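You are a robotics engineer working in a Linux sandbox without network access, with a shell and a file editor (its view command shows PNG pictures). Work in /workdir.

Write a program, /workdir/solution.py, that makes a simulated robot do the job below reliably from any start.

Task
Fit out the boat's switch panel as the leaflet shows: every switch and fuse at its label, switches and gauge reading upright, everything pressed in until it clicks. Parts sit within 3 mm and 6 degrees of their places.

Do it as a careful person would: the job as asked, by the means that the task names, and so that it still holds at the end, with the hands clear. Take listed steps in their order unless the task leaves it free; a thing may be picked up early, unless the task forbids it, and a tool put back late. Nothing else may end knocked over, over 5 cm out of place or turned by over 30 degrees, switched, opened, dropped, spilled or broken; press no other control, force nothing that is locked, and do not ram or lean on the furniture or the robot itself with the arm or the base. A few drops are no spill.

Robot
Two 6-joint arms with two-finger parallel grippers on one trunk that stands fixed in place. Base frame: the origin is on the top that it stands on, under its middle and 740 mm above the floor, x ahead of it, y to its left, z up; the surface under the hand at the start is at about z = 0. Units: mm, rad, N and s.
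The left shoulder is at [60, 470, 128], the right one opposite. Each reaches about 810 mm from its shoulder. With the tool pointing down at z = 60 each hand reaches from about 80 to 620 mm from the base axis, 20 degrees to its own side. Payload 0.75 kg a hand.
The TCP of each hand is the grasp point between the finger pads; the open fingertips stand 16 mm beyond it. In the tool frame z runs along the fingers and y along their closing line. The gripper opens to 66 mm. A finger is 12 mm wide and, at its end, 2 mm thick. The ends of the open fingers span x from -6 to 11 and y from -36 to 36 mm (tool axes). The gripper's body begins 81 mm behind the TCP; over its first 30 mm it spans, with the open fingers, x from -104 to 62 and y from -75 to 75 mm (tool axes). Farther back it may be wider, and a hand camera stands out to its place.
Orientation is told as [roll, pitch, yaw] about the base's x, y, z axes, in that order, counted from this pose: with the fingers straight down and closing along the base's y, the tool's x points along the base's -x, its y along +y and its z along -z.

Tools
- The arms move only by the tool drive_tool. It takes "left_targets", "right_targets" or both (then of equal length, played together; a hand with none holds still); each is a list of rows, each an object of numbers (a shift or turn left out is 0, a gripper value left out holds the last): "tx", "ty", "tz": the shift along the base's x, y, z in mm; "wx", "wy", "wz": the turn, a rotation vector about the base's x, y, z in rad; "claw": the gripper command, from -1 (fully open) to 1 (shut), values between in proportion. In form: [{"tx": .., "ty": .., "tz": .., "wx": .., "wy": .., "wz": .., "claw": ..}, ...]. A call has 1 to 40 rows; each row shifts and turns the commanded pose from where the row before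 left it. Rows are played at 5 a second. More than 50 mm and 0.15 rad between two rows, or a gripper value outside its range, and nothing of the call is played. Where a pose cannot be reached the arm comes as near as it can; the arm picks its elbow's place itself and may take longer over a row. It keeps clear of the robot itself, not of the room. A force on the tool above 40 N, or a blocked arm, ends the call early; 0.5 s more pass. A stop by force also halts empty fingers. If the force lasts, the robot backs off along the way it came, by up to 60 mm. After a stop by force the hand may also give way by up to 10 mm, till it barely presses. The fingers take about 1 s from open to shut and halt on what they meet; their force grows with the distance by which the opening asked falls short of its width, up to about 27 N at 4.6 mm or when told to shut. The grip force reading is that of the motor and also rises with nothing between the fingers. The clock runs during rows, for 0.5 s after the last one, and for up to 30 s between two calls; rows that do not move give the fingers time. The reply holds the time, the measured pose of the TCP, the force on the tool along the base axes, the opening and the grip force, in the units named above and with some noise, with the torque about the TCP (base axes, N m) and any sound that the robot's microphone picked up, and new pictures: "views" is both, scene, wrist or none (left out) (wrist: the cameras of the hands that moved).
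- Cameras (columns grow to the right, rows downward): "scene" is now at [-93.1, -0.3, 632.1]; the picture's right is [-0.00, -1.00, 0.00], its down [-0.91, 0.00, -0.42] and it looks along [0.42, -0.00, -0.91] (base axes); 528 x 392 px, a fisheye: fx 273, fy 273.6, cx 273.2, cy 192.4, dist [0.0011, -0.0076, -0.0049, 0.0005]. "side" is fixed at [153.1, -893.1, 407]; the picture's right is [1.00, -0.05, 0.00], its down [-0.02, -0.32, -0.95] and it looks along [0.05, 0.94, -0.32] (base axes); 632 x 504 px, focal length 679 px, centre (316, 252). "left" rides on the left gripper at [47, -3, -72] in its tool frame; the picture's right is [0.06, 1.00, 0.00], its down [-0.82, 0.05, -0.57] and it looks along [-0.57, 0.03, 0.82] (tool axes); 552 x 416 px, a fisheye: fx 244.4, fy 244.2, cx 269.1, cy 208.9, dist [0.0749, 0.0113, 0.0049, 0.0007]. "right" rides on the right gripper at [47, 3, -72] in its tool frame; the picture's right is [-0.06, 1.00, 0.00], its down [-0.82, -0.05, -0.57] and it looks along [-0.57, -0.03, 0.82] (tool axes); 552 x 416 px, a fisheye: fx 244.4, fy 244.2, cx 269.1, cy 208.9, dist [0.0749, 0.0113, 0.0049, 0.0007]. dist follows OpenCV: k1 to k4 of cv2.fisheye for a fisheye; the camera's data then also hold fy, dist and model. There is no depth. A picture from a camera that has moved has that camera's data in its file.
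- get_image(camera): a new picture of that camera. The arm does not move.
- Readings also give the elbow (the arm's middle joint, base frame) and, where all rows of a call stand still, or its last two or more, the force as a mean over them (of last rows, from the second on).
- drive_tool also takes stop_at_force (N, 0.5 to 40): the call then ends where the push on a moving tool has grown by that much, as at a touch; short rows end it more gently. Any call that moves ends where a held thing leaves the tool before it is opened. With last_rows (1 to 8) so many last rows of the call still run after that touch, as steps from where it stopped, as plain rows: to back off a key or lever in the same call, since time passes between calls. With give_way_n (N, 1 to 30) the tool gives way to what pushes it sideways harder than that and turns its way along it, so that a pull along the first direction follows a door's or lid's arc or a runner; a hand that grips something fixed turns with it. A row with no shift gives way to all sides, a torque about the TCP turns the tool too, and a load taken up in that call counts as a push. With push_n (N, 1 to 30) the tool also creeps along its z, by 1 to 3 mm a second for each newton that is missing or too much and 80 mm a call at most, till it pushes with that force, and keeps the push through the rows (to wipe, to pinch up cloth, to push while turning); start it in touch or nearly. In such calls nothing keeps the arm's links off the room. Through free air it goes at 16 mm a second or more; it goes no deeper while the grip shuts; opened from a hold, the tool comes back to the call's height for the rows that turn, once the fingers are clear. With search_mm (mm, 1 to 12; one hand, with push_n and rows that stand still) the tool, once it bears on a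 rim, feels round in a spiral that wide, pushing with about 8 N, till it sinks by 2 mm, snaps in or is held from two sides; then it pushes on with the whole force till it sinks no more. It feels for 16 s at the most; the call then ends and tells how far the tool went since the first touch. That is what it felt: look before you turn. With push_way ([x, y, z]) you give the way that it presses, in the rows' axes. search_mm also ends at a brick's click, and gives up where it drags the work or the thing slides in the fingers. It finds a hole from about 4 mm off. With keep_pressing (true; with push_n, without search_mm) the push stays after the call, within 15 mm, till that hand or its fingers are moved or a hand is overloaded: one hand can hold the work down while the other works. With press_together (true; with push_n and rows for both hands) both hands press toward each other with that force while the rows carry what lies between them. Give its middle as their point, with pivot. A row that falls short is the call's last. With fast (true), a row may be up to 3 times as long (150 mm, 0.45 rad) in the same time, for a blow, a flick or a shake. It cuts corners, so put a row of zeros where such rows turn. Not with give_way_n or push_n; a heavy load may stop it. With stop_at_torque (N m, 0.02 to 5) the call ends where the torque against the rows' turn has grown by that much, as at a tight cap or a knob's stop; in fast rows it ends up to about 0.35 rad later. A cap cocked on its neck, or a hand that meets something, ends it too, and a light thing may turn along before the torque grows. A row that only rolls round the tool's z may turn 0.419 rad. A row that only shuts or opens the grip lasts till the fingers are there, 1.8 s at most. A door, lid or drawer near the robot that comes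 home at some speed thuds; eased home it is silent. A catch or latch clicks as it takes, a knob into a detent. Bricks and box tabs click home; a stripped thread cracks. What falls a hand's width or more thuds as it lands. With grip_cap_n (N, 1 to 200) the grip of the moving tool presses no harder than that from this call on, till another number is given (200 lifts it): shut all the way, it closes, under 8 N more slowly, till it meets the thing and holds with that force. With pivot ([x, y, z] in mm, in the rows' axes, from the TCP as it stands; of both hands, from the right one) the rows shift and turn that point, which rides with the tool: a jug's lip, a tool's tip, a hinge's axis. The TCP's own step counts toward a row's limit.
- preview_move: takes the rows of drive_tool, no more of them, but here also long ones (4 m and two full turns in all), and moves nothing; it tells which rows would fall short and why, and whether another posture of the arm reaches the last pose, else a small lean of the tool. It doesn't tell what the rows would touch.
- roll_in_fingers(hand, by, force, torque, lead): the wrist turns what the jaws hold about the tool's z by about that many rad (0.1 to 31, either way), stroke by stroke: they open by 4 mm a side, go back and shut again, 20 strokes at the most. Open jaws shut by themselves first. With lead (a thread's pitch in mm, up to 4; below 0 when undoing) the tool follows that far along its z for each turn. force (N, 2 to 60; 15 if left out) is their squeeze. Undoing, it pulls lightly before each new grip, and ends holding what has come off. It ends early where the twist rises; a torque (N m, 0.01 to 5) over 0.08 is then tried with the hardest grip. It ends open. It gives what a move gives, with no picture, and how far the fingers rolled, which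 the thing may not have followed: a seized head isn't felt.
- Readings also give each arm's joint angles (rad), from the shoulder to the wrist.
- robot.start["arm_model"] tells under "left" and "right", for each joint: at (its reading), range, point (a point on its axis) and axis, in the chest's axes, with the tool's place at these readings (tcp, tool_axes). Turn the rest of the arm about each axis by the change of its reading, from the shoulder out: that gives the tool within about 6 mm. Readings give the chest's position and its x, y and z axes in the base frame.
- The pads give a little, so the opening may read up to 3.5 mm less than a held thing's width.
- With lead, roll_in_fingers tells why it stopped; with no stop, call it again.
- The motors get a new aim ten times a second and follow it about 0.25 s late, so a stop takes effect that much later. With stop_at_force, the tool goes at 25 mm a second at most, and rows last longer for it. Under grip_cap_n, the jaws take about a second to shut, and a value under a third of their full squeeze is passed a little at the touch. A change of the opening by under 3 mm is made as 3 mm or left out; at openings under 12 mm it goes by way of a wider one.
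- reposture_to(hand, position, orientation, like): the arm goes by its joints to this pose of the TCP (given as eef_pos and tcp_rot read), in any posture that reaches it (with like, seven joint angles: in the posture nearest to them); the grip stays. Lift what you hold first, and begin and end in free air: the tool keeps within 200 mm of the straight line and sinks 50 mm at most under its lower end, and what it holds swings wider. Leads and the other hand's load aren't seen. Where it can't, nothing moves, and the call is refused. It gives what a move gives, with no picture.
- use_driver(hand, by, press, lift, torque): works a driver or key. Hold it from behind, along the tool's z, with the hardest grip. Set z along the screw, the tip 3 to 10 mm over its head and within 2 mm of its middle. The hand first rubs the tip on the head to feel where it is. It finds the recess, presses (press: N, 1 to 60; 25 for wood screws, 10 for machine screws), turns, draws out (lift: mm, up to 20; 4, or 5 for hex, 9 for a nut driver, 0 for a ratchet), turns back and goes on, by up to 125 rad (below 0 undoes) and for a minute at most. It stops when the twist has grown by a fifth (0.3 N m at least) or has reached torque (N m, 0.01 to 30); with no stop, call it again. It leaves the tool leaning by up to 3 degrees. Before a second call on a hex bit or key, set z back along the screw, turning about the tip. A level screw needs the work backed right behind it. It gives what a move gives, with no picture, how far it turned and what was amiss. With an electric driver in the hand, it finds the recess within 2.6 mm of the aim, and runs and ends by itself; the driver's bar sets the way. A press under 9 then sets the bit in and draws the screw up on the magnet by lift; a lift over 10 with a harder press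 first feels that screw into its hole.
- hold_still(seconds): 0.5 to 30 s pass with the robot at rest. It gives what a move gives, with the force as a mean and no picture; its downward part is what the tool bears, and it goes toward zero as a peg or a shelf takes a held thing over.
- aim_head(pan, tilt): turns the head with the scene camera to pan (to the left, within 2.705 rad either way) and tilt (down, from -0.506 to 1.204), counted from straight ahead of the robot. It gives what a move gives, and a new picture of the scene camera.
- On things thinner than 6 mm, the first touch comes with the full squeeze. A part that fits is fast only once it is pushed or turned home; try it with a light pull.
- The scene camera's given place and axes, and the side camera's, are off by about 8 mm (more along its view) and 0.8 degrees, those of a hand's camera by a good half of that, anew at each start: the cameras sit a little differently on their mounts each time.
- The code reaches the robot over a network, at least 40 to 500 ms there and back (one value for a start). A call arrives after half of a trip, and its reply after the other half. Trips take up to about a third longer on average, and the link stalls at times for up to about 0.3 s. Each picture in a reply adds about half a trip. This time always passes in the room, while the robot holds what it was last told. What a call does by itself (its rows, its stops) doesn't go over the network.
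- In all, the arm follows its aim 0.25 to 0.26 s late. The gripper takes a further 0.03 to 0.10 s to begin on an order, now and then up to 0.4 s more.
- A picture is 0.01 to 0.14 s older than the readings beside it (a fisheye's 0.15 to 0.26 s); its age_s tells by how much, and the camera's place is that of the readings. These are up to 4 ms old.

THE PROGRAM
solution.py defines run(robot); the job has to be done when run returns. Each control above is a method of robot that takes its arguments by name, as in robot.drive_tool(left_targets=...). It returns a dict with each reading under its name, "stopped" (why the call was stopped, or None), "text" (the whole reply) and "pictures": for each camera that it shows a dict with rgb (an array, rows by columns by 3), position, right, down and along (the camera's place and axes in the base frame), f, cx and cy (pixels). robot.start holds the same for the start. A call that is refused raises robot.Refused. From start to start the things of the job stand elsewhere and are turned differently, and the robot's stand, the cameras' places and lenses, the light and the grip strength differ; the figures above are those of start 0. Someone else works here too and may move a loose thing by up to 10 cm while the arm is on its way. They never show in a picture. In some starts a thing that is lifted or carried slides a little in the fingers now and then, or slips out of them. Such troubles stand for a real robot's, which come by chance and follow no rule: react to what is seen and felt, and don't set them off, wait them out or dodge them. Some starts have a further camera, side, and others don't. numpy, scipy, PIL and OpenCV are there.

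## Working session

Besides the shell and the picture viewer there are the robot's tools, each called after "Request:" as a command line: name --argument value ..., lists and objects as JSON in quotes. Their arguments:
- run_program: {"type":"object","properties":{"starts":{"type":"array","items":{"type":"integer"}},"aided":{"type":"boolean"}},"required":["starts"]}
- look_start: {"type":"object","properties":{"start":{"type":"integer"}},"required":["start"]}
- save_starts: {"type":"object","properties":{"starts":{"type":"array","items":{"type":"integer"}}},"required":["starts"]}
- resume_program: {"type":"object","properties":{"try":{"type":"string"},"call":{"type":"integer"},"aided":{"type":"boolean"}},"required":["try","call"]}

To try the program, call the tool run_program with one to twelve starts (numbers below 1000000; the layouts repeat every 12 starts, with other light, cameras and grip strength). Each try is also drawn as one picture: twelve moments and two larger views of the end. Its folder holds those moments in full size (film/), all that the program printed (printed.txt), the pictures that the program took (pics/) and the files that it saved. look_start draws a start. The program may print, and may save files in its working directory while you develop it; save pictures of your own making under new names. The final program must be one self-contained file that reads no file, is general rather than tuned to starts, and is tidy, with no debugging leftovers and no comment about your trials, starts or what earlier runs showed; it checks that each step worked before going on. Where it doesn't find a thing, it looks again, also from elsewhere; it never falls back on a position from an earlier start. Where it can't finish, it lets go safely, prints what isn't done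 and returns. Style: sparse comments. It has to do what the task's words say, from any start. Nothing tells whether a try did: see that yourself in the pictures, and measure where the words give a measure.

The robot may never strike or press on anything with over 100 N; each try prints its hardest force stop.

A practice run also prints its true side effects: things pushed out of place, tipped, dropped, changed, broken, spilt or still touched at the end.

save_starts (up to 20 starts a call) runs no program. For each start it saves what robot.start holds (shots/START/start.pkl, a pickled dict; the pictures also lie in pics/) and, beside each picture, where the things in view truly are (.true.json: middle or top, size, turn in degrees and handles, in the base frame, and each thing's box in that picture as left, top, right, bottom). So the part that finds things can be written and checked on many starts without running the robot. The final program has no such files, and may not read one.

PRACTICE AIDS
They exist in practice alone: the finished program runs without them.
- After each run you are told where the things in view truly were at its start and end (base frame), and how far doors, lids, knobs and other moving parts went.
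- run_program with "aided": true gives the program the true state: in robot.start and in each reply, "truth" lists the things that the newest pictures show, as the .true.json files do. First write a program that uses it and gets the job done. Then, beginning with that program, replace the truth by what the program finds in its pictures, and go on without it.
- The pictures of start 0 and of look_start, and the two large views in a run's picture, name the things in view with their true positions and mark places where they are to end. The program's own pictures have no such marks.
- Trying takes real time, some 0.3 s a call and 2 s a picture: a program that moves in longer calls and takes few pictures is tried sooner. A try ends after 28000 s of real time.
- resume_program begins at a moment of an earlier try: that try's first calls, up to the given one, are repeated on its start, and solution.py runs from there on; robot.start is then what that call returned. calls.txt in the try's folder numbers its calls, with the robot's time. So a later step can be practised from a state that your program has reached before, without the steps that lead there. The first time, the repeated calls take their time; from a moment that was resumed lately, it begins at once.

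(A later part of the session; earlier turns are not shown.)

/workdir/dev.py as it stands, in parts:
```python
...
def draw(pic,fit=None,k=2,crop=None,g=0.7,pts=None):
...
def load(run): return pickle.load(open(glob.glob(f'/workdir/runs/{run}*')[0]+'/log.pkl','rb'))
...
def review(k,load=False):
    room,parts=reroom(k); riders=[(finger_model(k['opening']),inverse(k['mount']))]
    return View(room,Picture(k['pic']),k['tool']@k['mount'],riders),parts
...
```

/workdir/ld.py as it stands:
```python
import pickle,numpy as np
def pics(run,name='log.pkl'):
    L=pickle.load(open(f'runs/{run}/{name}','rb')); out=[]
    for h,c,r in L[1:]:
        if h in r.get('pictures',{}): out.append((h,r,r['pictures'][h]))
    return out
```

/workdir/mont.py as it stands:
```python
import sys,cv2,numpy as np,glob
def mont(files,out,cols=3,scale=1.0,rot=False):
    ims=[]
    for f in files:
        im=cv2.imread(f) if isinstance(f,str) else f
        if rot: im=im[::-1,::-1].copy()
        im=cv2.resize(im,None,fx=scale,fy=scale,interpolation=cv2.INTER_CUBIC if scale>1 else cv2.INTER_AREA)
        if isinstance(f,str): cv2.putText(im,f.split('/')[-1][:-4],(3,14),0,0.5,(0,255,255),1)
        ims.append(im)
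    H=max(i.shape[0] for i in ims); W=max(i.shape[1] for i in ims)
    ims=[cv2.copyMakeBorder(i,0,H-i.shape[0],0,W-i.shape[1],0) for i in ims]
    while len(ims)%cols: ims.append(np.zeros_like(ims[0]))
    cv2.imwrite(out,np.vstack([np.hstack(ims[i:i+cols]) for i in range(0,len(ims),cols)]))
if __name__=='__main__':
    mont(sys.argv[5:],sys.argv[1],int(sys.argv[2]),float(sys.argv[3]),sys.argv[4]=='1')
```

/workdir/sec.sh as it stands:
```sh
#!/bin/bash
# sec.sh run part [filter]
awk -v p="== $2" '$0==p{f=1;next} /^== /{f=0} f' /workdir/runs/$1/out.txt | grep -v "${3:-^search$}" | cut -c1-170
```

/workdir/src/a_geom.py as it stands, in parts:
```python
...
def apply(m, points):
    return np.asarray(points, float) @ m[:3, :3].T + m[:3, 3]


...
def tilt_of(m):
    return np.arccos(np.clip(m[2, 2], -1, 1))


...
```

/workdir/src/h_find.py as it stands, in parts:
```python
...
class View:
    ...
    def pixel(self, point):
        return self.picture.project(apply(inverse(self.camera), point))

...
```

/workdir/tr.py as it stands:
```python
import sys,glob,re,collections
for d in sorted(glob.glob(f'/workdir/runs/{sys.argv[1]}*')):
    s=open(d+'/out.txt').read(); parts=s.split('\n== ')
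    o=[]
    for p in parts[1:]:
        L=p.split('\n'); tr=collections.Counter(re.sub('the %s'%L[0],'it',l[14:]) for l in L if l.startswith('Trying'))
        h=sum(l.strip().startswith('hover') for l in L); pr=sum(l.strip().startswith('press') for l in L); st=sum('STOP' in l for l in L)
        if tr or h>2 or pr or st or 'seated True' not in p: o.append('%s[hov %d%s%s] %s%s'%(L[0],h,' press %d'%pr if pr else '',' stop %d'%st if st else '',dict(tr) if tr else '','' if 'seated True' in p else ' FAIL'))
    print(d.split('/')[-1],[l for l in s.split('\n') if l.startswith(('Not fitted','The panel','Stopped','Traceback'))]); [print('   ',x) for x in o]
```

```bash
cd /workdir; python3 tr.py 033 | cut -c1-260; for s in 0 5; do grep -h "^==\|DROP\|GAVE\|Error\|^plan\|STOP\|Trying\|While" runs/033_start$s/out.txt | cut -c1-90 | uniq | head -75; done
```

```text
033_start0 ["Not fitted: ['orange fuse', 'purple fuse', 'red fuse', 'yellow fuse', 'blue fuse', 'outlet', 'dust cap']"]
    red switch[hov 1] {'it has slipped out.': 1}
    white switch[hov 1] {'it has slipped out.': 1}
    blue switch[hov 1] {'it has slipped out.': 1}
    green switch[hov 1] {'it has slipped out.': 1}
    yellow switch[hov 1] {'it has slipped out.': 1}
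    gauge[hov 1] {'it has slipped out.': 1}
    outlet[hov 1] {'it has slipped out.': 1, 'it is not in its seat.': 1, 'it is not where it was.': 4, 'there is no clear way for the left arm.': 1, 'there is no grip for it.': 3} FAIL
    dust cap[hov 5 stop 6] {'it has slipped out.': 1, 'the right arm was stopped.': 3, 'the fingers have missed it.': 4} FAIL
033_start5 ["Not fitted: ['red switch', 'green switch', 'orange fuse', 'purple fuse', 'red fuse', 'yellow fuse', 'blue fuse', 'outlet', 'dust cap']"]
    red switch[hov 0] {'it has slipped out.': 1, 'there is no grip for it.': 9} FAIL
    white switch[hov 1] {'it has slipped out.': 1}
    blue switch[hov 1] {'it has slipped out.': 1}
    green switch[hov 0] {'it has slipped out.': 1, 'it is not to be found.': 9} FAIL
    yellow switch[hov 1] {'it has slipped out.': 1}
    gauge[hov 1] {'it has slipped out.': 1}
    outlet[hov 0] {'it has slipped out.': 1, 'it is not where it was.': 8, 'there is no clear way for the right arm.': 1} FAIL
    dust cap[hov 2 press 10 stop 2] {'it has slipped out.': 1, 'it is not in its seat.': 1, 'it is not to be found.': 5} FAIL
== red switch
plan left 180 0.00 53 True True [224.1 73. 28. ] 0
plan left 0 0.00 53 True True [224.1 73. 28. ] 0
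DROP at [ 89.7 112.1 47.6]
Trying again: the red switch has slipped out.
plan left 180 1.20 49.60 False False [331.3 244.7 10. ] 85
plan left 180 -0.60 53 False True [340. 260. 0.] 0
plan left 180 0.00 53 True True [224.1 73. 28. ] 0
== white switch
plan left 0 0.00 53 True True [224.4 31.2 28. ] 0
DROP at [ 98.7 168.7 70.2]
Trying again: the white switch has slipped out.
plan left 180 0.00 53 True True [224.4 31.2 28. ] 0
plan left 0 0.00 53 True True [224.4 31.2 28. ] 0
== blue switch
plan left 0 0.00 53 True True [224.7 -10.9 28. ] 0
DROP at [162.8 106.1 84.1]
Trying again: the blue switch has slipped out.
plan left 180 -0.60 53 False True [ 60. 140. 0.] 0
plan left 0 0.00 53 True True [224.7 -10.9 28. ] 0
== green switch
plan left 0 0.20 53 True True [224.9 -52.8 28. ] 0
DROP at [225.5 -50. 84.5]
Trying again: the green switch has slipped out.
plan right 0 0.50 53 False True [ 60. -140. 0.] 0
plan right 180 0.00 53 True True [224.9 -52.8 28. ] 0
== yellow switch
plan left 0 0.40 53 True True [225.5 -95. 28. ] 0
DROP at [222.7 -93.5 64.2]
Trying again: the yellow switch has slipped out.
plan right 180 -0.50 53 False True [ 60. -140. 0.] 0
plan right 0 0.70 53 False True [ 60. -140. 0.] 0
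plan right 180 0.00 53 True True [225.5 -95. 28. ] 0
== gauge
plan right 45 0.00 49.50 True True [ 244.7 -146.9 24. ] 0
plan right 150 0.00 49.50 True True [ 244.7 -146.9 24. ] 0
DROP at [ 167.6 -343.7 56.4]
Trying again: the gauge has slipped out.
plan right 30 0.00 49.50 True True [ 244.7 -146.9 24. ] 0
plan right 135 0.00 49.50 True True [ 244.7 -146.9 24. ] 0
== outlet
plan right 15 0.00 49.90 True True [ 186.6 -147.2 18. ] 0
DROP at [ 229.7 -286.2 58.1]
Trying again: the outlet has slipped out.
plan right 105 0.00 49.90 True True [ 186.6 -147.2 18. ] 0
plan right 195 0.00 49.90 True True [ 186.6 -147.2 18. ] 0
plan right 165 0.00 49.90 True True [ 186.6 -147.2 18. ] 0
plan right 150 0.00 49.90 True True [ 186.6 -147.2 18. ] 0
Trying again: the outlet is not in its seat.
plan right 180 -0.50 49.90 False True [ 60. -140. 0.] 0
Trying again: the outlet is not where it was.
plan right 180 -0.60 49.90 False True [ 60. -140. 0.] 0
Trying again: the outlet is not where it was.
plan right 0 -1.40 42.30 False False [ 76.6 -130.3 14.1] 83
Trying again: the outlet is not where it was.
plan right 195 0.00 49.90 True True [ 186.4 -147.3 18.1] 0
Trying again: the outlet is not where it was.
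plan left 345 0.70 49.90 False True [ 60. -140. 0.] 0
Trying again: there is no clear way for the left arm.
Trying again: there is no grip for the outlet.
== dust cap
plan right 45 0.00 27.30 True True [ 186.4 -147.3 48.9] 0
DROP at [ 330.1 -325.7 70.9]
Trying again: the dust cap has slipped out.
plan right 330 0.00 27.30 True True [ 186.4 -147.3 48.9] 0
STOP stopped in row 4 (right hand): the force on the tool passed its limit at 40 N (the re
Trying again: the right arm was stopped.
plan right 195 0.00 27.30 True True [ 186.4 -147.3 48.9] 0
plan right 90 0.00 27.30 True True [ 186.4 -147.3 48.9] 0
STOP stopped in row 11 (right hand): the force on the tool passed its limit at 46 N (the r
Trying again: the right arm was stopped.
plan right 90 0.00 27.30 True True [ 186.4 -147.3 48.9] 0
plan right 75 0.00 27.30 True True [ 186.4 -147.3 48.9] 0
plan right 90 0.00 27.30 True True [ 186.4 -147.3 48.9] 0
Trying again: the fingers have missed the dust cap.
== red switch
plan left 180 -0.20 53 True True [172.7 121.2 28. ] 0
plan left 0 0.00 53 True True [172.7 121.2 28. ] 0
DROP at [ 44.6 257.7 48.6]
Trying again: the red switch has slipped out.
Trying again: there is no grip for the red switch.
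== white switch
plan left 0 0.00 53 True True [172.8 79.2 28. ] 0
DROP at [ -1.6 214.1 74.3]
Trying again: the white switch has slipped out.
plan left 180 -1.20 53 False True [371.2 284.7 10. ] 85
plan left 180 -1.20 53 False True [380.1 282.4 10. ] 85
plan left 180 -0.60 53 False True [380. 300. 0.] 0
plan left 0 0.00 53 True True [172.8 79.2 28. ] 0
== blue switch
plan left 0 0.00 53 True True [173.1 37.2 28. ] 0
DROP at [184.1 176.8 88.2]
Trying again: the blue switch has slipped out.
plan left 0 0.90 53 False True [380. 300. 0.] 0
plan left 0 0.00 53 True True [173.1 37.2 28. ] 0
== green switch
plan left 0 0.00 53 True True [173.3 -4.8 28. ] 0
DROP at [164.9 28.7 82.3]
Trying again: the green switch has slipped out.
Trying again: the green switch is not to be found.
== yellow switch
plan left 0 0.10 53 True True [173.4 -46.8 28. ] 0
DROP at [172.6 -44.4 65.1]
Trying again: the yellow switch has slipped out.
plan right 0 0.70 53 False True [ 300. -280. 0.] 0
plan right 180 0.00 53 True True [173.4 -46.8 28. ] 0
== gauge
plan right 150 0.00 49.50 True True [192.6 -98.7 24. ] 0
plan right 270 0.00 49.50 True True [192.6 -98.7 24. ] 0
DROP at [ -9.1 -162. 60.3]
Trying again: the gauge has slipped out.
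plan right 165 0.00 49.50 True True [192.6 -98.7 24. ] 0
plan right 180 0.00 49.50 True True [192.6 -98.7 24. ] 0
== outlet
plan right 45 -0.10 49.90 True True [134.5 -98.9 18. ] 0
DROP at [ 92.9 -278.4 108.3]
Trying again: the outlet has slipped out.
plan left 0 0.90 49.90 False True [ 300. -200. 0.] 0
Trying again: the outlet is not where it was.
plan right 180 -0.70 49.90 False True [ 300. -280. 0.] 0
Trying again: the outlet is not where it was.
plan right 0 0.70 49.90 False True [ 300. -280. 0.] 0
Trying again: there is no clear way for the right arm.
plan left 345 -1.00 42.30 False False [ 290.3 -183.4 14.1] 83
Trying again: the outlet is not where it was.
plan left 15 -1.10 42.30 False False [ 299.9 -180.8 14.1] 83
Trying again: the outlet is not where it was.
plan left 345 -1.00 42.30 False False [ 290.3 -183.4 14.1] 83
Trying again: the outlet is not where it was.
plan left 15 -1.10 42.30 False False [ 299.9 -180.8 14.1] 83
Trying again: the outlet is not where it was.
plan left 345 -1.00 42.30 False False [ 290.3 -183.4 14.1] 83
Trying again: the outlet is not where it was.
plan left 345 -1.00 42.30 False False [ 290.3 -183.4 14.1] 83
Trying again: the outlet is not where it was.
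== dust cap
plan right 165 0.00 27.30 True True [134.5 -98.9 48.8] 0
DROP at [ 205.9 -277.4 65.4]
Trying again: the dust cap has slipped out.
plan right 330 0.00 27.30 True True [134.5 -98.9 48.8] 0
plan right 135 0.00 27.30 True True [134.5 -98.9 48.8] 0
STOP stopped in row 3 (right hand): the force on the tool passed its limit at 46 N (the re
plan right 30 0.00 27.30 True True [133.7 -98.8 48.8] 0
plan right 45 0.00 27.30 True True [133.7 -98.8 48.8] 0
STOP stopped in row 3 (right hand): the force on the tool passed its limit at 46 N (the re
Trying again: the dust cap is not in its seat.
Trying again: the dust cap is not to be found.
```

```bash
cd /workdir && ./sec.sh 033_start0 outlet "panel q\|overview\|stand\|push" | sed -n 8,48p; export OMP_NUM_THREADS=1; cat > g11.py <<'E'
from dev import *
# g11.py run:part:tag:idx  full pictures with the believed outline
out=[]
for a in sys.argv[1:]:
    run,name,tag,idx=a.split(':'); K=[k for k in load(run) if k['tag']==tag and (k['part'] or '').startswith(name)]
    for i in map(int,idx.split(',')):
        k=K[i]; v,parts=review(k); p=parts[k['part']]; pic=v.picture
        X=k['tool']@k['hold'] if tag=='held' else p.pose
        pts=None if X is None else v.pixel(apply(X,p.corners))
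        im=draw(pic,None,1,None,0.7,pts); cv2.putText(im,'%s %s %s %d'%(run[-2:],name,tag,i),(3,14),0,0.5,(0,255,255),1); out.append(im)
        for t in k['truth'] or []:
            if t['name'].replace('rocker ','').endswith(p.name): print(a,i,np.round(t['centre']),t['tilt'],t['yaw'],'| est',None if X is None else (apply(X,p.centre).round(),round(np.degrees(tilt_of(X)))))
mont(out,'v/a.png',3)
E
python3 g11.py 033_start0:outlet:pre:2,4 033_start5:outlet:pre:2,3 033_start5:red:pre:2 033_start5:green:look:0
```

```text
hold firm q 0.69 like 0.77 merit 6.06 [-0. 0. 0. 0.3 -0.1 0.1]
TRUE held [ 2.3 0.3 -0.9] tilt 0 1 yaw 79
DROP at [ 229.7 -286.2 58.1]
Trying again: the outlet has slipped out.
search outlet 0.86
plan right 105 0.00 49.90 True True [ 186.6 -147.2 18. ] 0
pre 0.71 [-8.1 12.4 0. 0. -0.1 -0. ]
TRUE pre [-0.1 -5.2 13.6] tilt 0 0 yaw -37
plan right 195 0.00 49.90 True True [ 186.6 -147.2 18. ] 0
pre 0.62 [-4.8 -8.1 0.1 -0. -0. 0. ]
TRUE pre [ 4.7 2.8 13.6] tilt 0 0 yaw -37
plan right 165 0.00 49.90 True True [ 186.6 -147.2 18. ] 0
pre 0.60 [ 0. 4.8 0.1 -0.1 -0. 0. ]
TRUE pre [ 4.7 -2. 13.5] tilt 0 0 yaw -37
plan right 150 0.00 49.90 True True [ 186.6 -147.2 18. ] 0
pre 0.60 [ 1.3 0.8 0. -0. -0. 0. ]
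TRUE pre [ 3.4 -2.8 13.5] tilt 0 0 yaw -37
grip 32.70 [-0.1 -0.4 -0.4 -0. 0.1 -0.3]
hold firm q 0.19 like 0.09 merit 2.86 [ 1. 0.2 0. -0. -0.6 0. ]
hold loose q 0.13 like 0.42 merit 3.30 [ -1.6 0.1 -3.8 0. -10.2 0. ]
TRUE held [ 3.6 1. -13.5] tilt 0 0 yaw -38
hold firm q 0.17 like 0.58 merit 4.11 [ 0.6 0.1 0. 0.1 -0.1 0. ]
hold loose q 0.26 like 0.46 merit 4.28 [ 1.3 -0.2 -2.4 -1.4 6.9 -0. ]
TRUE held [ 3.2 -0.4 -12.9] tilt 6 6 yaw -38
 hover [-1.4 -0.7 38.1 -6.1 0.4 -2.1] -4
 dip [ 1. 0.2 24.5 -5.5 -1.7 -2.4] 1
 deep [-4.6 -2.9 10. -0.7 1. 0. ] 19
sits q 0.23 rate -0.02 marks 0.00 [-0.4 1.2 -0.6 -2.2 -0.8 -0. ]
seated False False
Trying again: the outlet is not in its seat.
search outlet 0.00
search outlet 0.10
search outlet 0.45
plan right 180 -0.50 49.90 False True [ 60. -140. 0.] 0
pre 0.00 False
TRUE pre [253. 217.4 43.5] tilt 56 84 yaw -50
Trying again: the outlet is not where it was.
search outlet 0.00
search outlet 0.16
search outlet 0.00
search outlet 0.48
033_start0:outlet:pre:2,4 2 [ 228. -288.   33.] 0 -37.0 | est (array([ 228., -283.,   19.]), 0)
033_start0:outlet:pre:2,4 4 [ 228. -288.   33.] 0 -37.0 | est (array([ 223., -286.,   19.]), 0)
033_start5:red:pre:2 2 [ 53. 214.  12.] 85 -91.0 | est (array([ 50., 211.,  11.]), 88)
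033_start5:green:look:0 0 [181.  -2.  64.] 118 47.0 | est None
```

View /workdir/v/a.png

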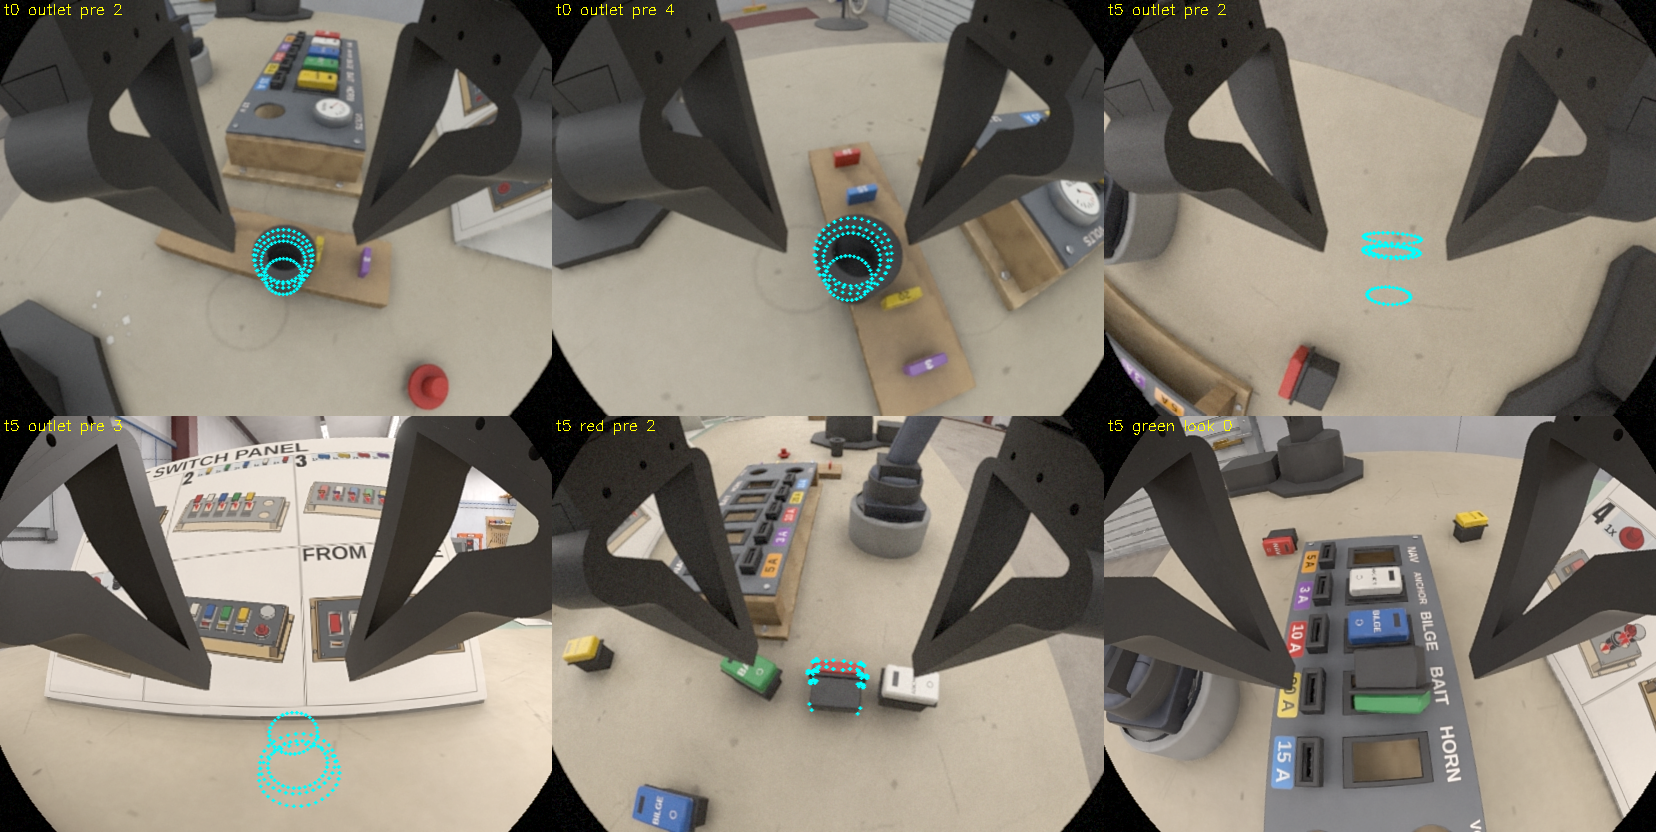

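```bash
cd /workdir && cat build.sh inj.sh inject.py && wc -l src/*.py && cat src/j_job.py
```

```text
#!/bin/bash
cd /workdir
if [ "$1" = final ]; then cat src/[a-j]_*.py | grep -v '#D$' > solution.py; else cat src/[a-j]_*.py debug.py > solution.py; fi
python3 -c "import ast;ast.parse(open('solution.py').read())" && wc -l solution.py
#!/bin/bash
cd /workdir; ./build.sh >/dev/null; sed "s/__DROPS__/$1/; s/__ONLY__/$2/" inject.py >> solution.py; python3 -c "import ast;ast.parse(open('solution.py').read())"
# practice only: lets parts fall, to try the recovery
DROPS=dict(__DROPS__); ONLY=__ONLY__
_follow=Arm.follow
def follow(self,poses,free=True,**o):
    p=self.part
    if p and p.name in DROPS and len(poses)>8 and traceback.extract_stack(limit=3)[-2].name=='travel':
        n=int(DROPS.pop(p.name)*(len(poses)-1))+1
        _follow(self,poses[:n]); log('DROP at',(self.pose@self.hold)[:3,3]); self.drive(opening=min(66,self.opening+12),rest=4); self.drive(opening=0,rest=6)
        poses=poses[n:] or poses[-1:]
    return _follow(self,poses,free,**o)
Arm.follow=follow
def _run(robot):
    job=Job(robot); job.prepare()
    for part in job.room.parts:
        if not ONLY or any(w in part.name for w in ONLY):
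            try: job.fit(part)
            except Trouble as t: print('GAVE UP',t)
    job.finish(); print('Not fitted:',[p.name for p in job.room.parts if not p.seated])
   93 src/a_geom.py
  236 src/b_vision.py
  150 src/c_models.py
   53 src/d_kin.py
  238 src/e_arm.py
  164 src/f_parts.py
  156 src/g_plan.py
  244 src/h_find.py
  210 src/i_eyes.py
  318 src/j_job.py
 1862 total


# ---------------------------------------------------------------- the job

def centred(hold, grip):
    """A part's pose in the tool's frame, once the fingers have squared it up between them."""
    across = hold[:3, :3] @ grip.pose[:3, 1]
    hold = shift(*PAD) @ turn(*np.cross(across, (0, 1, 0))) @ shift(*-PAD) @ hold
    return shift(y=-apply(hold @ grip.pose, PAD)[1]) @ hold


class Insertion:
    """Puts the part that an arm holds into its seat. Heights are above the seat, y is the closing line."""

    def __init__(self, job, plan):
        self.job, self.arm, self.part = job, plan.arm, plan.arm.part
        self.spin = turn(z=plan.grip.angle)
        self.place = inverse(job.room.panel) @ plan.goal @ self.spin
        self.seat = job.room.panel @ self.place

    def tool(self, height, lean=0.0, x=0.0, y=0.0):
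        return self.seat @ shift(x, y - 7 * lean, height) @ turn(x=-lean) @ inverse(self.arm.hold @ self.spin)

    def height(self):
        return (inverse(self.seat) @ self.arm.pose @ self.arm.hold)[2, 3]

    def push(self, forces, lean=0.0):
        self.arm.bear(self.tool(self.height(), lean), self.arm.hold[:3, 3], np.array(forces) @ self.seat[:3, :3].T, rest=2)
        self.state("push %s" % np.array(forces)[-1])  #D

    def state(self, tag):  #D
        log(" ", tag, vector_of(inverse(self.seat) @ self.arm.pose @ self.arm.hold @ self.spin) * DEG, round(self.arm.force[2]))  #D
#D
    def aim(self, x, y):
        arm, part, lean = self.arm, self.part, self.part.lean
        hover = part.depth + 4 + 14 * lean
        arm.go(self.tool(hover + 4, lean), 6, free=False)
        arm.settle(self.tool(hover + 4, lean), 2.0)
        picture = arm.relax(look=True)
        self.job.check(arm)
        panel = self.job.eyes.fit_panel(arm, picture)
        self.seat = (self.job.room.panel if panel is None else panel) @ self.place
        self.job.eyes.fit_held(arm, picture)
        if np.abs(between(arm.pose, self.tool(hover, lean))[3:]).max() > 0.45:
            raise Trouble(f"the {part.name} sits askew in the fingers")
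        arm.go(self.tool(hover, lean, x, y), 3)
        arm.settle(self.tool(hover, lean, x, y), 1.4)
        arm.trim(arm.hold[:3, 3], (self.tool(part.depth - 1.5 * isinstance(part, Fuse), lean, x, y) @ arm.hold)[:3, 3])
        self.job.check(arm)
        self.state("hover")  #D

    def enter(self):
        """Lowers the part lightly. Returns whether it has sunk in."""
        part, lean = self.part, self.part.lean
        inside = part.depth - np.clip(0.32 * part.depth, 0, 5)
        self.arm.dip(self.height() - part.depth, 0.008 if isinstance(part, Fuse) else 0.012)
        self.state("dip")  #D
        pushes = [[(0, 20 * lean * s, -4) for s in (0.25, 0.5, 0.75, 1)], [(0, 0, -6)]] + [[(0, 0, -8)]] * (part.depth < 10)
        if isinstance(part, Fuse):
            pushes += [[(3, 0, -9), (3, 0, -9), (-3, 0, -9), (-3, 0, -10), (0, 0, -12)]]
        for forces in pushes:
            if self.height() > inside:
                self.push(forces, lean)
        self.job.check(self.arm)
        return self.height() < inside

    def run(self):
        arm, part = self.arm, self.part
        self.job.travel(arm, self.tool(part.depth + 17, part.lean))
        for x, y in ((0, 0), (0, 0), (0.7, 0), (-0.7, 0), (0, 0.7), (0, -0.7), (0, 0), (1.4, 0), (-1.4, 0)):
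            self.aim(x, y)
            arm.clicked = False
            if self.enter():
                break
        else:
            arm.go(self.tool(part.depth + 17), 6, free=False)
            raise Trouble(f"the {part.name} does not enter")
        pushes = [(0, 0, 6), (0, 0, 10), (0, 0, 14)]
        if isinstance(part, Fuse):
            pushes += [(6, 0, 14), (-6, 0, 14), (0, 0, 18), (0, 3, 18), (0, -3, 18), (8, 0, 18), (-8, 0, 18)]
        else:
            pushes += [(0, 0, 18), (0, 0, 22)]
            height = max(self.height(), 2)
            arm.follow([self.tool(height + s * (2 - height), part.lean * max(0, 1 - 2 * s)) for s in np.linspace(0.1, 1, 8)], free=False)
            self.state("deep")  #D
        for x, y, force in pushes:
            if not arm.clicked and not arm.reply["stopped"] and self.height() > -2:
                self.push([(x * s, y * s, -force) for s in (np.linspace(0, 1, 5) if x or y else [1])])
        self.job.eyes.fit_seated(arm, self.job.let_go(arm), part)


class Job:
    def __init__(self, robot):
        self.robot = robot
        self.arms = [Arm(robot, hand) for hand in HANDS]
        self.arms[0].other, self.arms[1].other = self.arms[::-1]
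        self.room = Room([arm.links.shoulder for arm in self.arms])
        self.eyes = Eyes(robot, self.room, self.arms)

    def check(self, arm):
        if arm.part and arm.opening < arm.width - max(2, 0.15 * arm.width):
            part, arm.part, part.pose = arm.part, None, None
            self.eyes.last_seen = apply(arm.pose, PAD)
            raise Trouble(f"the {part.name} has slipped out")
        if arm.reply["stopped"]:
            raise Trouble(f"the {arm.hand} arm was stopped")

    def travel(self, arm, goal, opening=None, look=False):
        if not arm.other.parked():
            self.travel(arm.other, arm.other.home)
        way = route(self.room, arm, goal, opening or 0)
        if way is None:
            raise Trouble(f"there is no clear way for the {arm.hand} arm")
        picture = arm.follow(way, opening=opening, rest=2, look=look)
        self.check(arm)
        if goal is arm.home:
            arm.sync()
        return picture

    def park(self):
        for arm in sorted(self.arms, key=Arm.parked):
            if not arm.parked():
                self.travel(arm, arm.home)

    def prepare(self):
        """Finds the panel, and calibrates each arm and its camera on it."""
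        for arm in self.arms:
            self.eyes.fit_mount(arm, arm.go(arm.home, opening=66, rest=3, look=True))
        self.eyes.find_panel()
        self.eyes.find_leaflet()
        views = ((0, 190, 140, -1.57, 0, -0.3), (-50, 110, 115, -0.4, 0.15, -0.2), (30, 80, 125, -2.4, -0.15, 0),
                 (-20, 20, 120, 0, 0, 0.1), (0, 90, 115, -1.5, 0, 0.1), (0, 130, 150, -0.8, 0, 0), (-30, 60, 140, -2, 0, -0.1))
        for arm in self.arms:
            good = 0
            for x, y, z, yaw, roll, pitch in views:
                pose = shift(*self.room.panel[:2, 3]) @ flat(x, arm.side * y, arm.side * yaw, z) @ turn(roll, pitch) @ DOWN
                if good < 5 and route(self.room, arm, pose, 66):
                    good += self.eyes.fit_panel(arm, self.travel(arm, pose, look=True)) is not None
            log("calibrated", good, arm.offsets * 57.3)  #D
            if good < 2:
                raise Trouble(f"the {arm.hand} hand's camera does not make out the panel")
        self.park()
        self.eyes.find_leaflet()
        self.eyes.survey()

    def look_for(self, part):
        """Searches with the hands' cameras: at the stand, where it was last, then all over the table."""
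        room, eyes, fuse, places = self.room, self.eyes, isinstance(part, Fuse), []
        if fuse and room.stand.pose is not None:
            places.append((room.stand.pose[:2, 3], 3, False))
        if eyes.last_seen is not None:
            places.append((eyes.last_seen[:2], 2, True))
        places += [(place, 1, True) for place in itertools.product((200, 50, 350), (0, -150, 150, -290, 290))]
        for place, views, toppled in places:
            point = np.array([*place, min(room.floor(np.array([*place, 0])), 25)])
            for arm, pose in itertools.islice(viewpoints(room, self.arms, point), views):
                view = eyes.view(arm, self.travel(arm, pose, 66, look=True))
                eyes.refresh_around(view, point)
                keep("look", arm, part, arm.reply, arm.hand, self.room)  #D
                eyes.search(view, [each for each in room.parts if each.pose is None] if fuse and not toppled else [part], toppled)
                if part.pose is not None:
                    return
        raise Trouble(f"the {part.name} is not to be found")

    def plan(self, part):
        plan = part.plan = plan_for(self.room, self.arms, part)
        if plan is None:
            for arm, pose in itertools.islice(viewpoints(self.room, self.arms, apply(part.pose, part.centre)), 1):
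                self.eyes.inspect(arm, self.travel(arm, pose, 66, look=True), part)
            raise Trouble(f"there is no grip for the {part.name}")
        log("plan", plan.arm.hand, round(np.degrees(plan.grip.angle)), round(plan.grip.slant, 1), plan.opening, plan.to_seat, plan.grip.by_head, plan.goal[:3, 3], round(np.degrees(tilt_of(plan.goal))))  #D
        return plan

    def take(self, part):
        plan, height = self.plan(part), 55
        for look in range(6):
            arm, before = plan.arm, part.pose
            self.travel(arm, shift(z=height) @ part.pose @ plan.grip.pose, plan.opening)
            if height < 30:
                arm.settle(shift(z=height) @ part.pose @ plan.grip.pose, 2.0)
            self.eyes.inspect(arm, arm.relax(look=True), part)
            moved = between(before, part.pose)
            steady = np.linalg.norm(moved[:3]) < 4 and np.linalg.norm(moved[3:]) < 0.15
            grasp = part.pose @ plan.grip.pose
            if height < 30 and steady and crowding(self.room, part, grasp[None], plan.opening)[0] < np.inf:
                break
            plan, height = self.plan(part), 22 if np.linalg.norm(moved[:3]) < 25 else 55
        else:
            raise Trouble(f"the {part.name} is not seen twice in one place")
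        arm.go(shift(z=1) @ grasp, 5)
        self.check(arm)
        arm.settle(grasp, 1.0)
        self.check(arm)
        picture = arm.relax(opening=0, rest=7, look=True)
        log("grip", arm.opening, vector_of(inverse(grasp) @ arm.pose) * DEG)  #D
        if abs(arm.opening + 1.2 - plan.grip.width) > 2.5:
            arm.drive(opening=plan.opening, rest=5)
            raise Trouble(f"the fingers have missed the {part.name}")
        arm.part, arm.width = part, arm.opening
        arm.hold = arm.settled = centred(inverse(arm.pose) @ part.pose, plan.grip)
        self.eyes.fit_held(arm, picture, just_taken=True)
        arm.go(shift(z=36) @ arm.pose, 6, rest=2)
        self.check(arm)

    def let_go(self, arm):
        part, arm.part = arm.part, None
        part.pose = arm.pose @ arm.hold
        arm.relax()
        arm.drive(opening=max(arm.opening + 8, 14), rest=5)
        return arm.go(shift(z=28) @ arm.pose, 6, rest=2, look=True)

    def set_down(self, arm, goal):
        part = arm.part
        self.eyes.fit_held(arm, self.travel(arm, shift(z=16) @ goal @ inverse(arm.hold), look=True))
        above = shift(z=4) @ goal @ inverse(arm.hold)
        arm.go(above, 4)
        arm.settle(above, 1.5)
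        arm.dip(4, 0.008)
        picture = self.let_go(arm)
        part.pose, part.refuted = goal, []
        self.eyes.inspect(arm, picture, part)

    def in_seat(self, part):
        offsets = np.array([vector_of(inverse(self.room.panel @ seat) @ part.pose) for seat in part.seats()])
        spin = 0.15 if part.round and not part.marked else 0.08
        return np.any(np.all(np.abs(offsets) < (2, 2, 7, 0.15, 0.15, spin), 1))

    def press(self, part):
        """Presses a part that stands in its seat home with the fingertips."""
        arm, tip, touch = touch_for(self.room, self.arms, part)
        self.travel(arm, shift(z=10) @ touch, part.span)
        arm.settle(shift(z=3) @ touch, 1.2)
        arm.trim(tip, apply(touch, tip), 0.5, 5)
        self.check(arm)
        arm.clicked = False
        arm.dip(arm.pose[2, 3] - touch[2, 3], 0.008)
        for force in (8, 14, 20, 25, 29):
            if not arm.clicked and not arm.reply["stopped"]:
                arm.bear(shift(z=arm.pose[2, 3] - touch[2, 3]) @ touch, tip, [(0, 0, -force)], rest=2)
                log("  press", force, between(touch, arm.pose) * DEG, round(arm.force[2]))  #D
        arm.relax()
        arm.go(shift(z=20) @ arm.pose, 6)
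        self.eyes.fit_seated(arm, arm.drive(opening=max(30, part.span + 14), rest=4, look=True), part)

    def put_aside(self, arm):
        """Sets a held part down where the table is free."""
        part = arm.part
        for (x, y), yaw in itertools.product(free_spots(self.room, part), np.arange(0, 2 * PI, PI / 4)):
            goal = flat(x, y, yaw_of(arm.pose @ arm.hold) + yaw) @ part.rests[0]
            tool = goal @ inverse(arm.hold)
            if crowding(self.room, part, tool[None], arm.opening + 8)[0] + strain(arm, tool) < np.inf and arm.reaches(tool):
                return self.set_down(arm, goal)
        raise Trouble(f"there is no room to set the {part.name} down")

    def withdraw(self, keep_fuse=False):
        """Lifts the hands clear, empties and parks them. A fuse, which cannot stand on the table, may be kept."""
        for arm in self.arms:
            if not arm.parked():
                arm.go(raised(arm.pose, 105), 10, free=False)
                self.check(arm)
            if arm.part and not (keep_fuse and isinstance(arm.part, Fuse)):
                self.put_aside(arm)
        self.park()

    def fit(self, part):
        """Takes a part from wherever it is to its seat, step by step, and starts afresh after a mishap."""
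        log("==", part.name)  #D
        self.eyes.last_seen, troubled, pressed = None, False, False
        for attempt in range(10):
            try:
                if troubled:
                    self.withdraw(keep_fuse=True)
                    self.eyes.survey()
                troubled, held = False, any(arm.part is part for arm in self.arms)
                if not held and part.pose is None:
                    self.look_for(part)
                if not held and not pressed and self.in_seat(part):
                    pressed = True
                    self.press(part)
                else:
                    pressed = False
                    if not held:
                        self.take(part)
                    if part.plan.to_seat:
                        Insertion(self, part.plan).run()
                    else:
                        self.set_down(part.plan.arm, part.plan.goal)
                if part.seated:
                    return
            except Trouble as trouble:
                print(f"Trying again: {trouble}.")
                part.failures += [part.plan] if part.plan else []
                troubled = True
        self.withdraw()

    def finish(self):
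        for attempt in range(3):
            try:
                return self.withdraw()
            except Trouble as trouble:
                print(f"While withdrawing: {trouble}.")


def run(robot):
    job = Job(robot)
    try:
        job.prepare()
        for step in job.room.steps:
            for part in step + step:
                if not part.seated:
                    job.fit(part)
            if not all(part.seated for part in step):
                raise Trouble("the next step has to wait for this one")
    except Trouble as trouble:
        print(f"Stopped: {trouble}.")
    job.finish()
    missing = [part.name for part in job.room.parts if not part.seated]
    print("Not fitted: " + ", ".join(missing) + "." if missing else "The panel is fitted out.")
```

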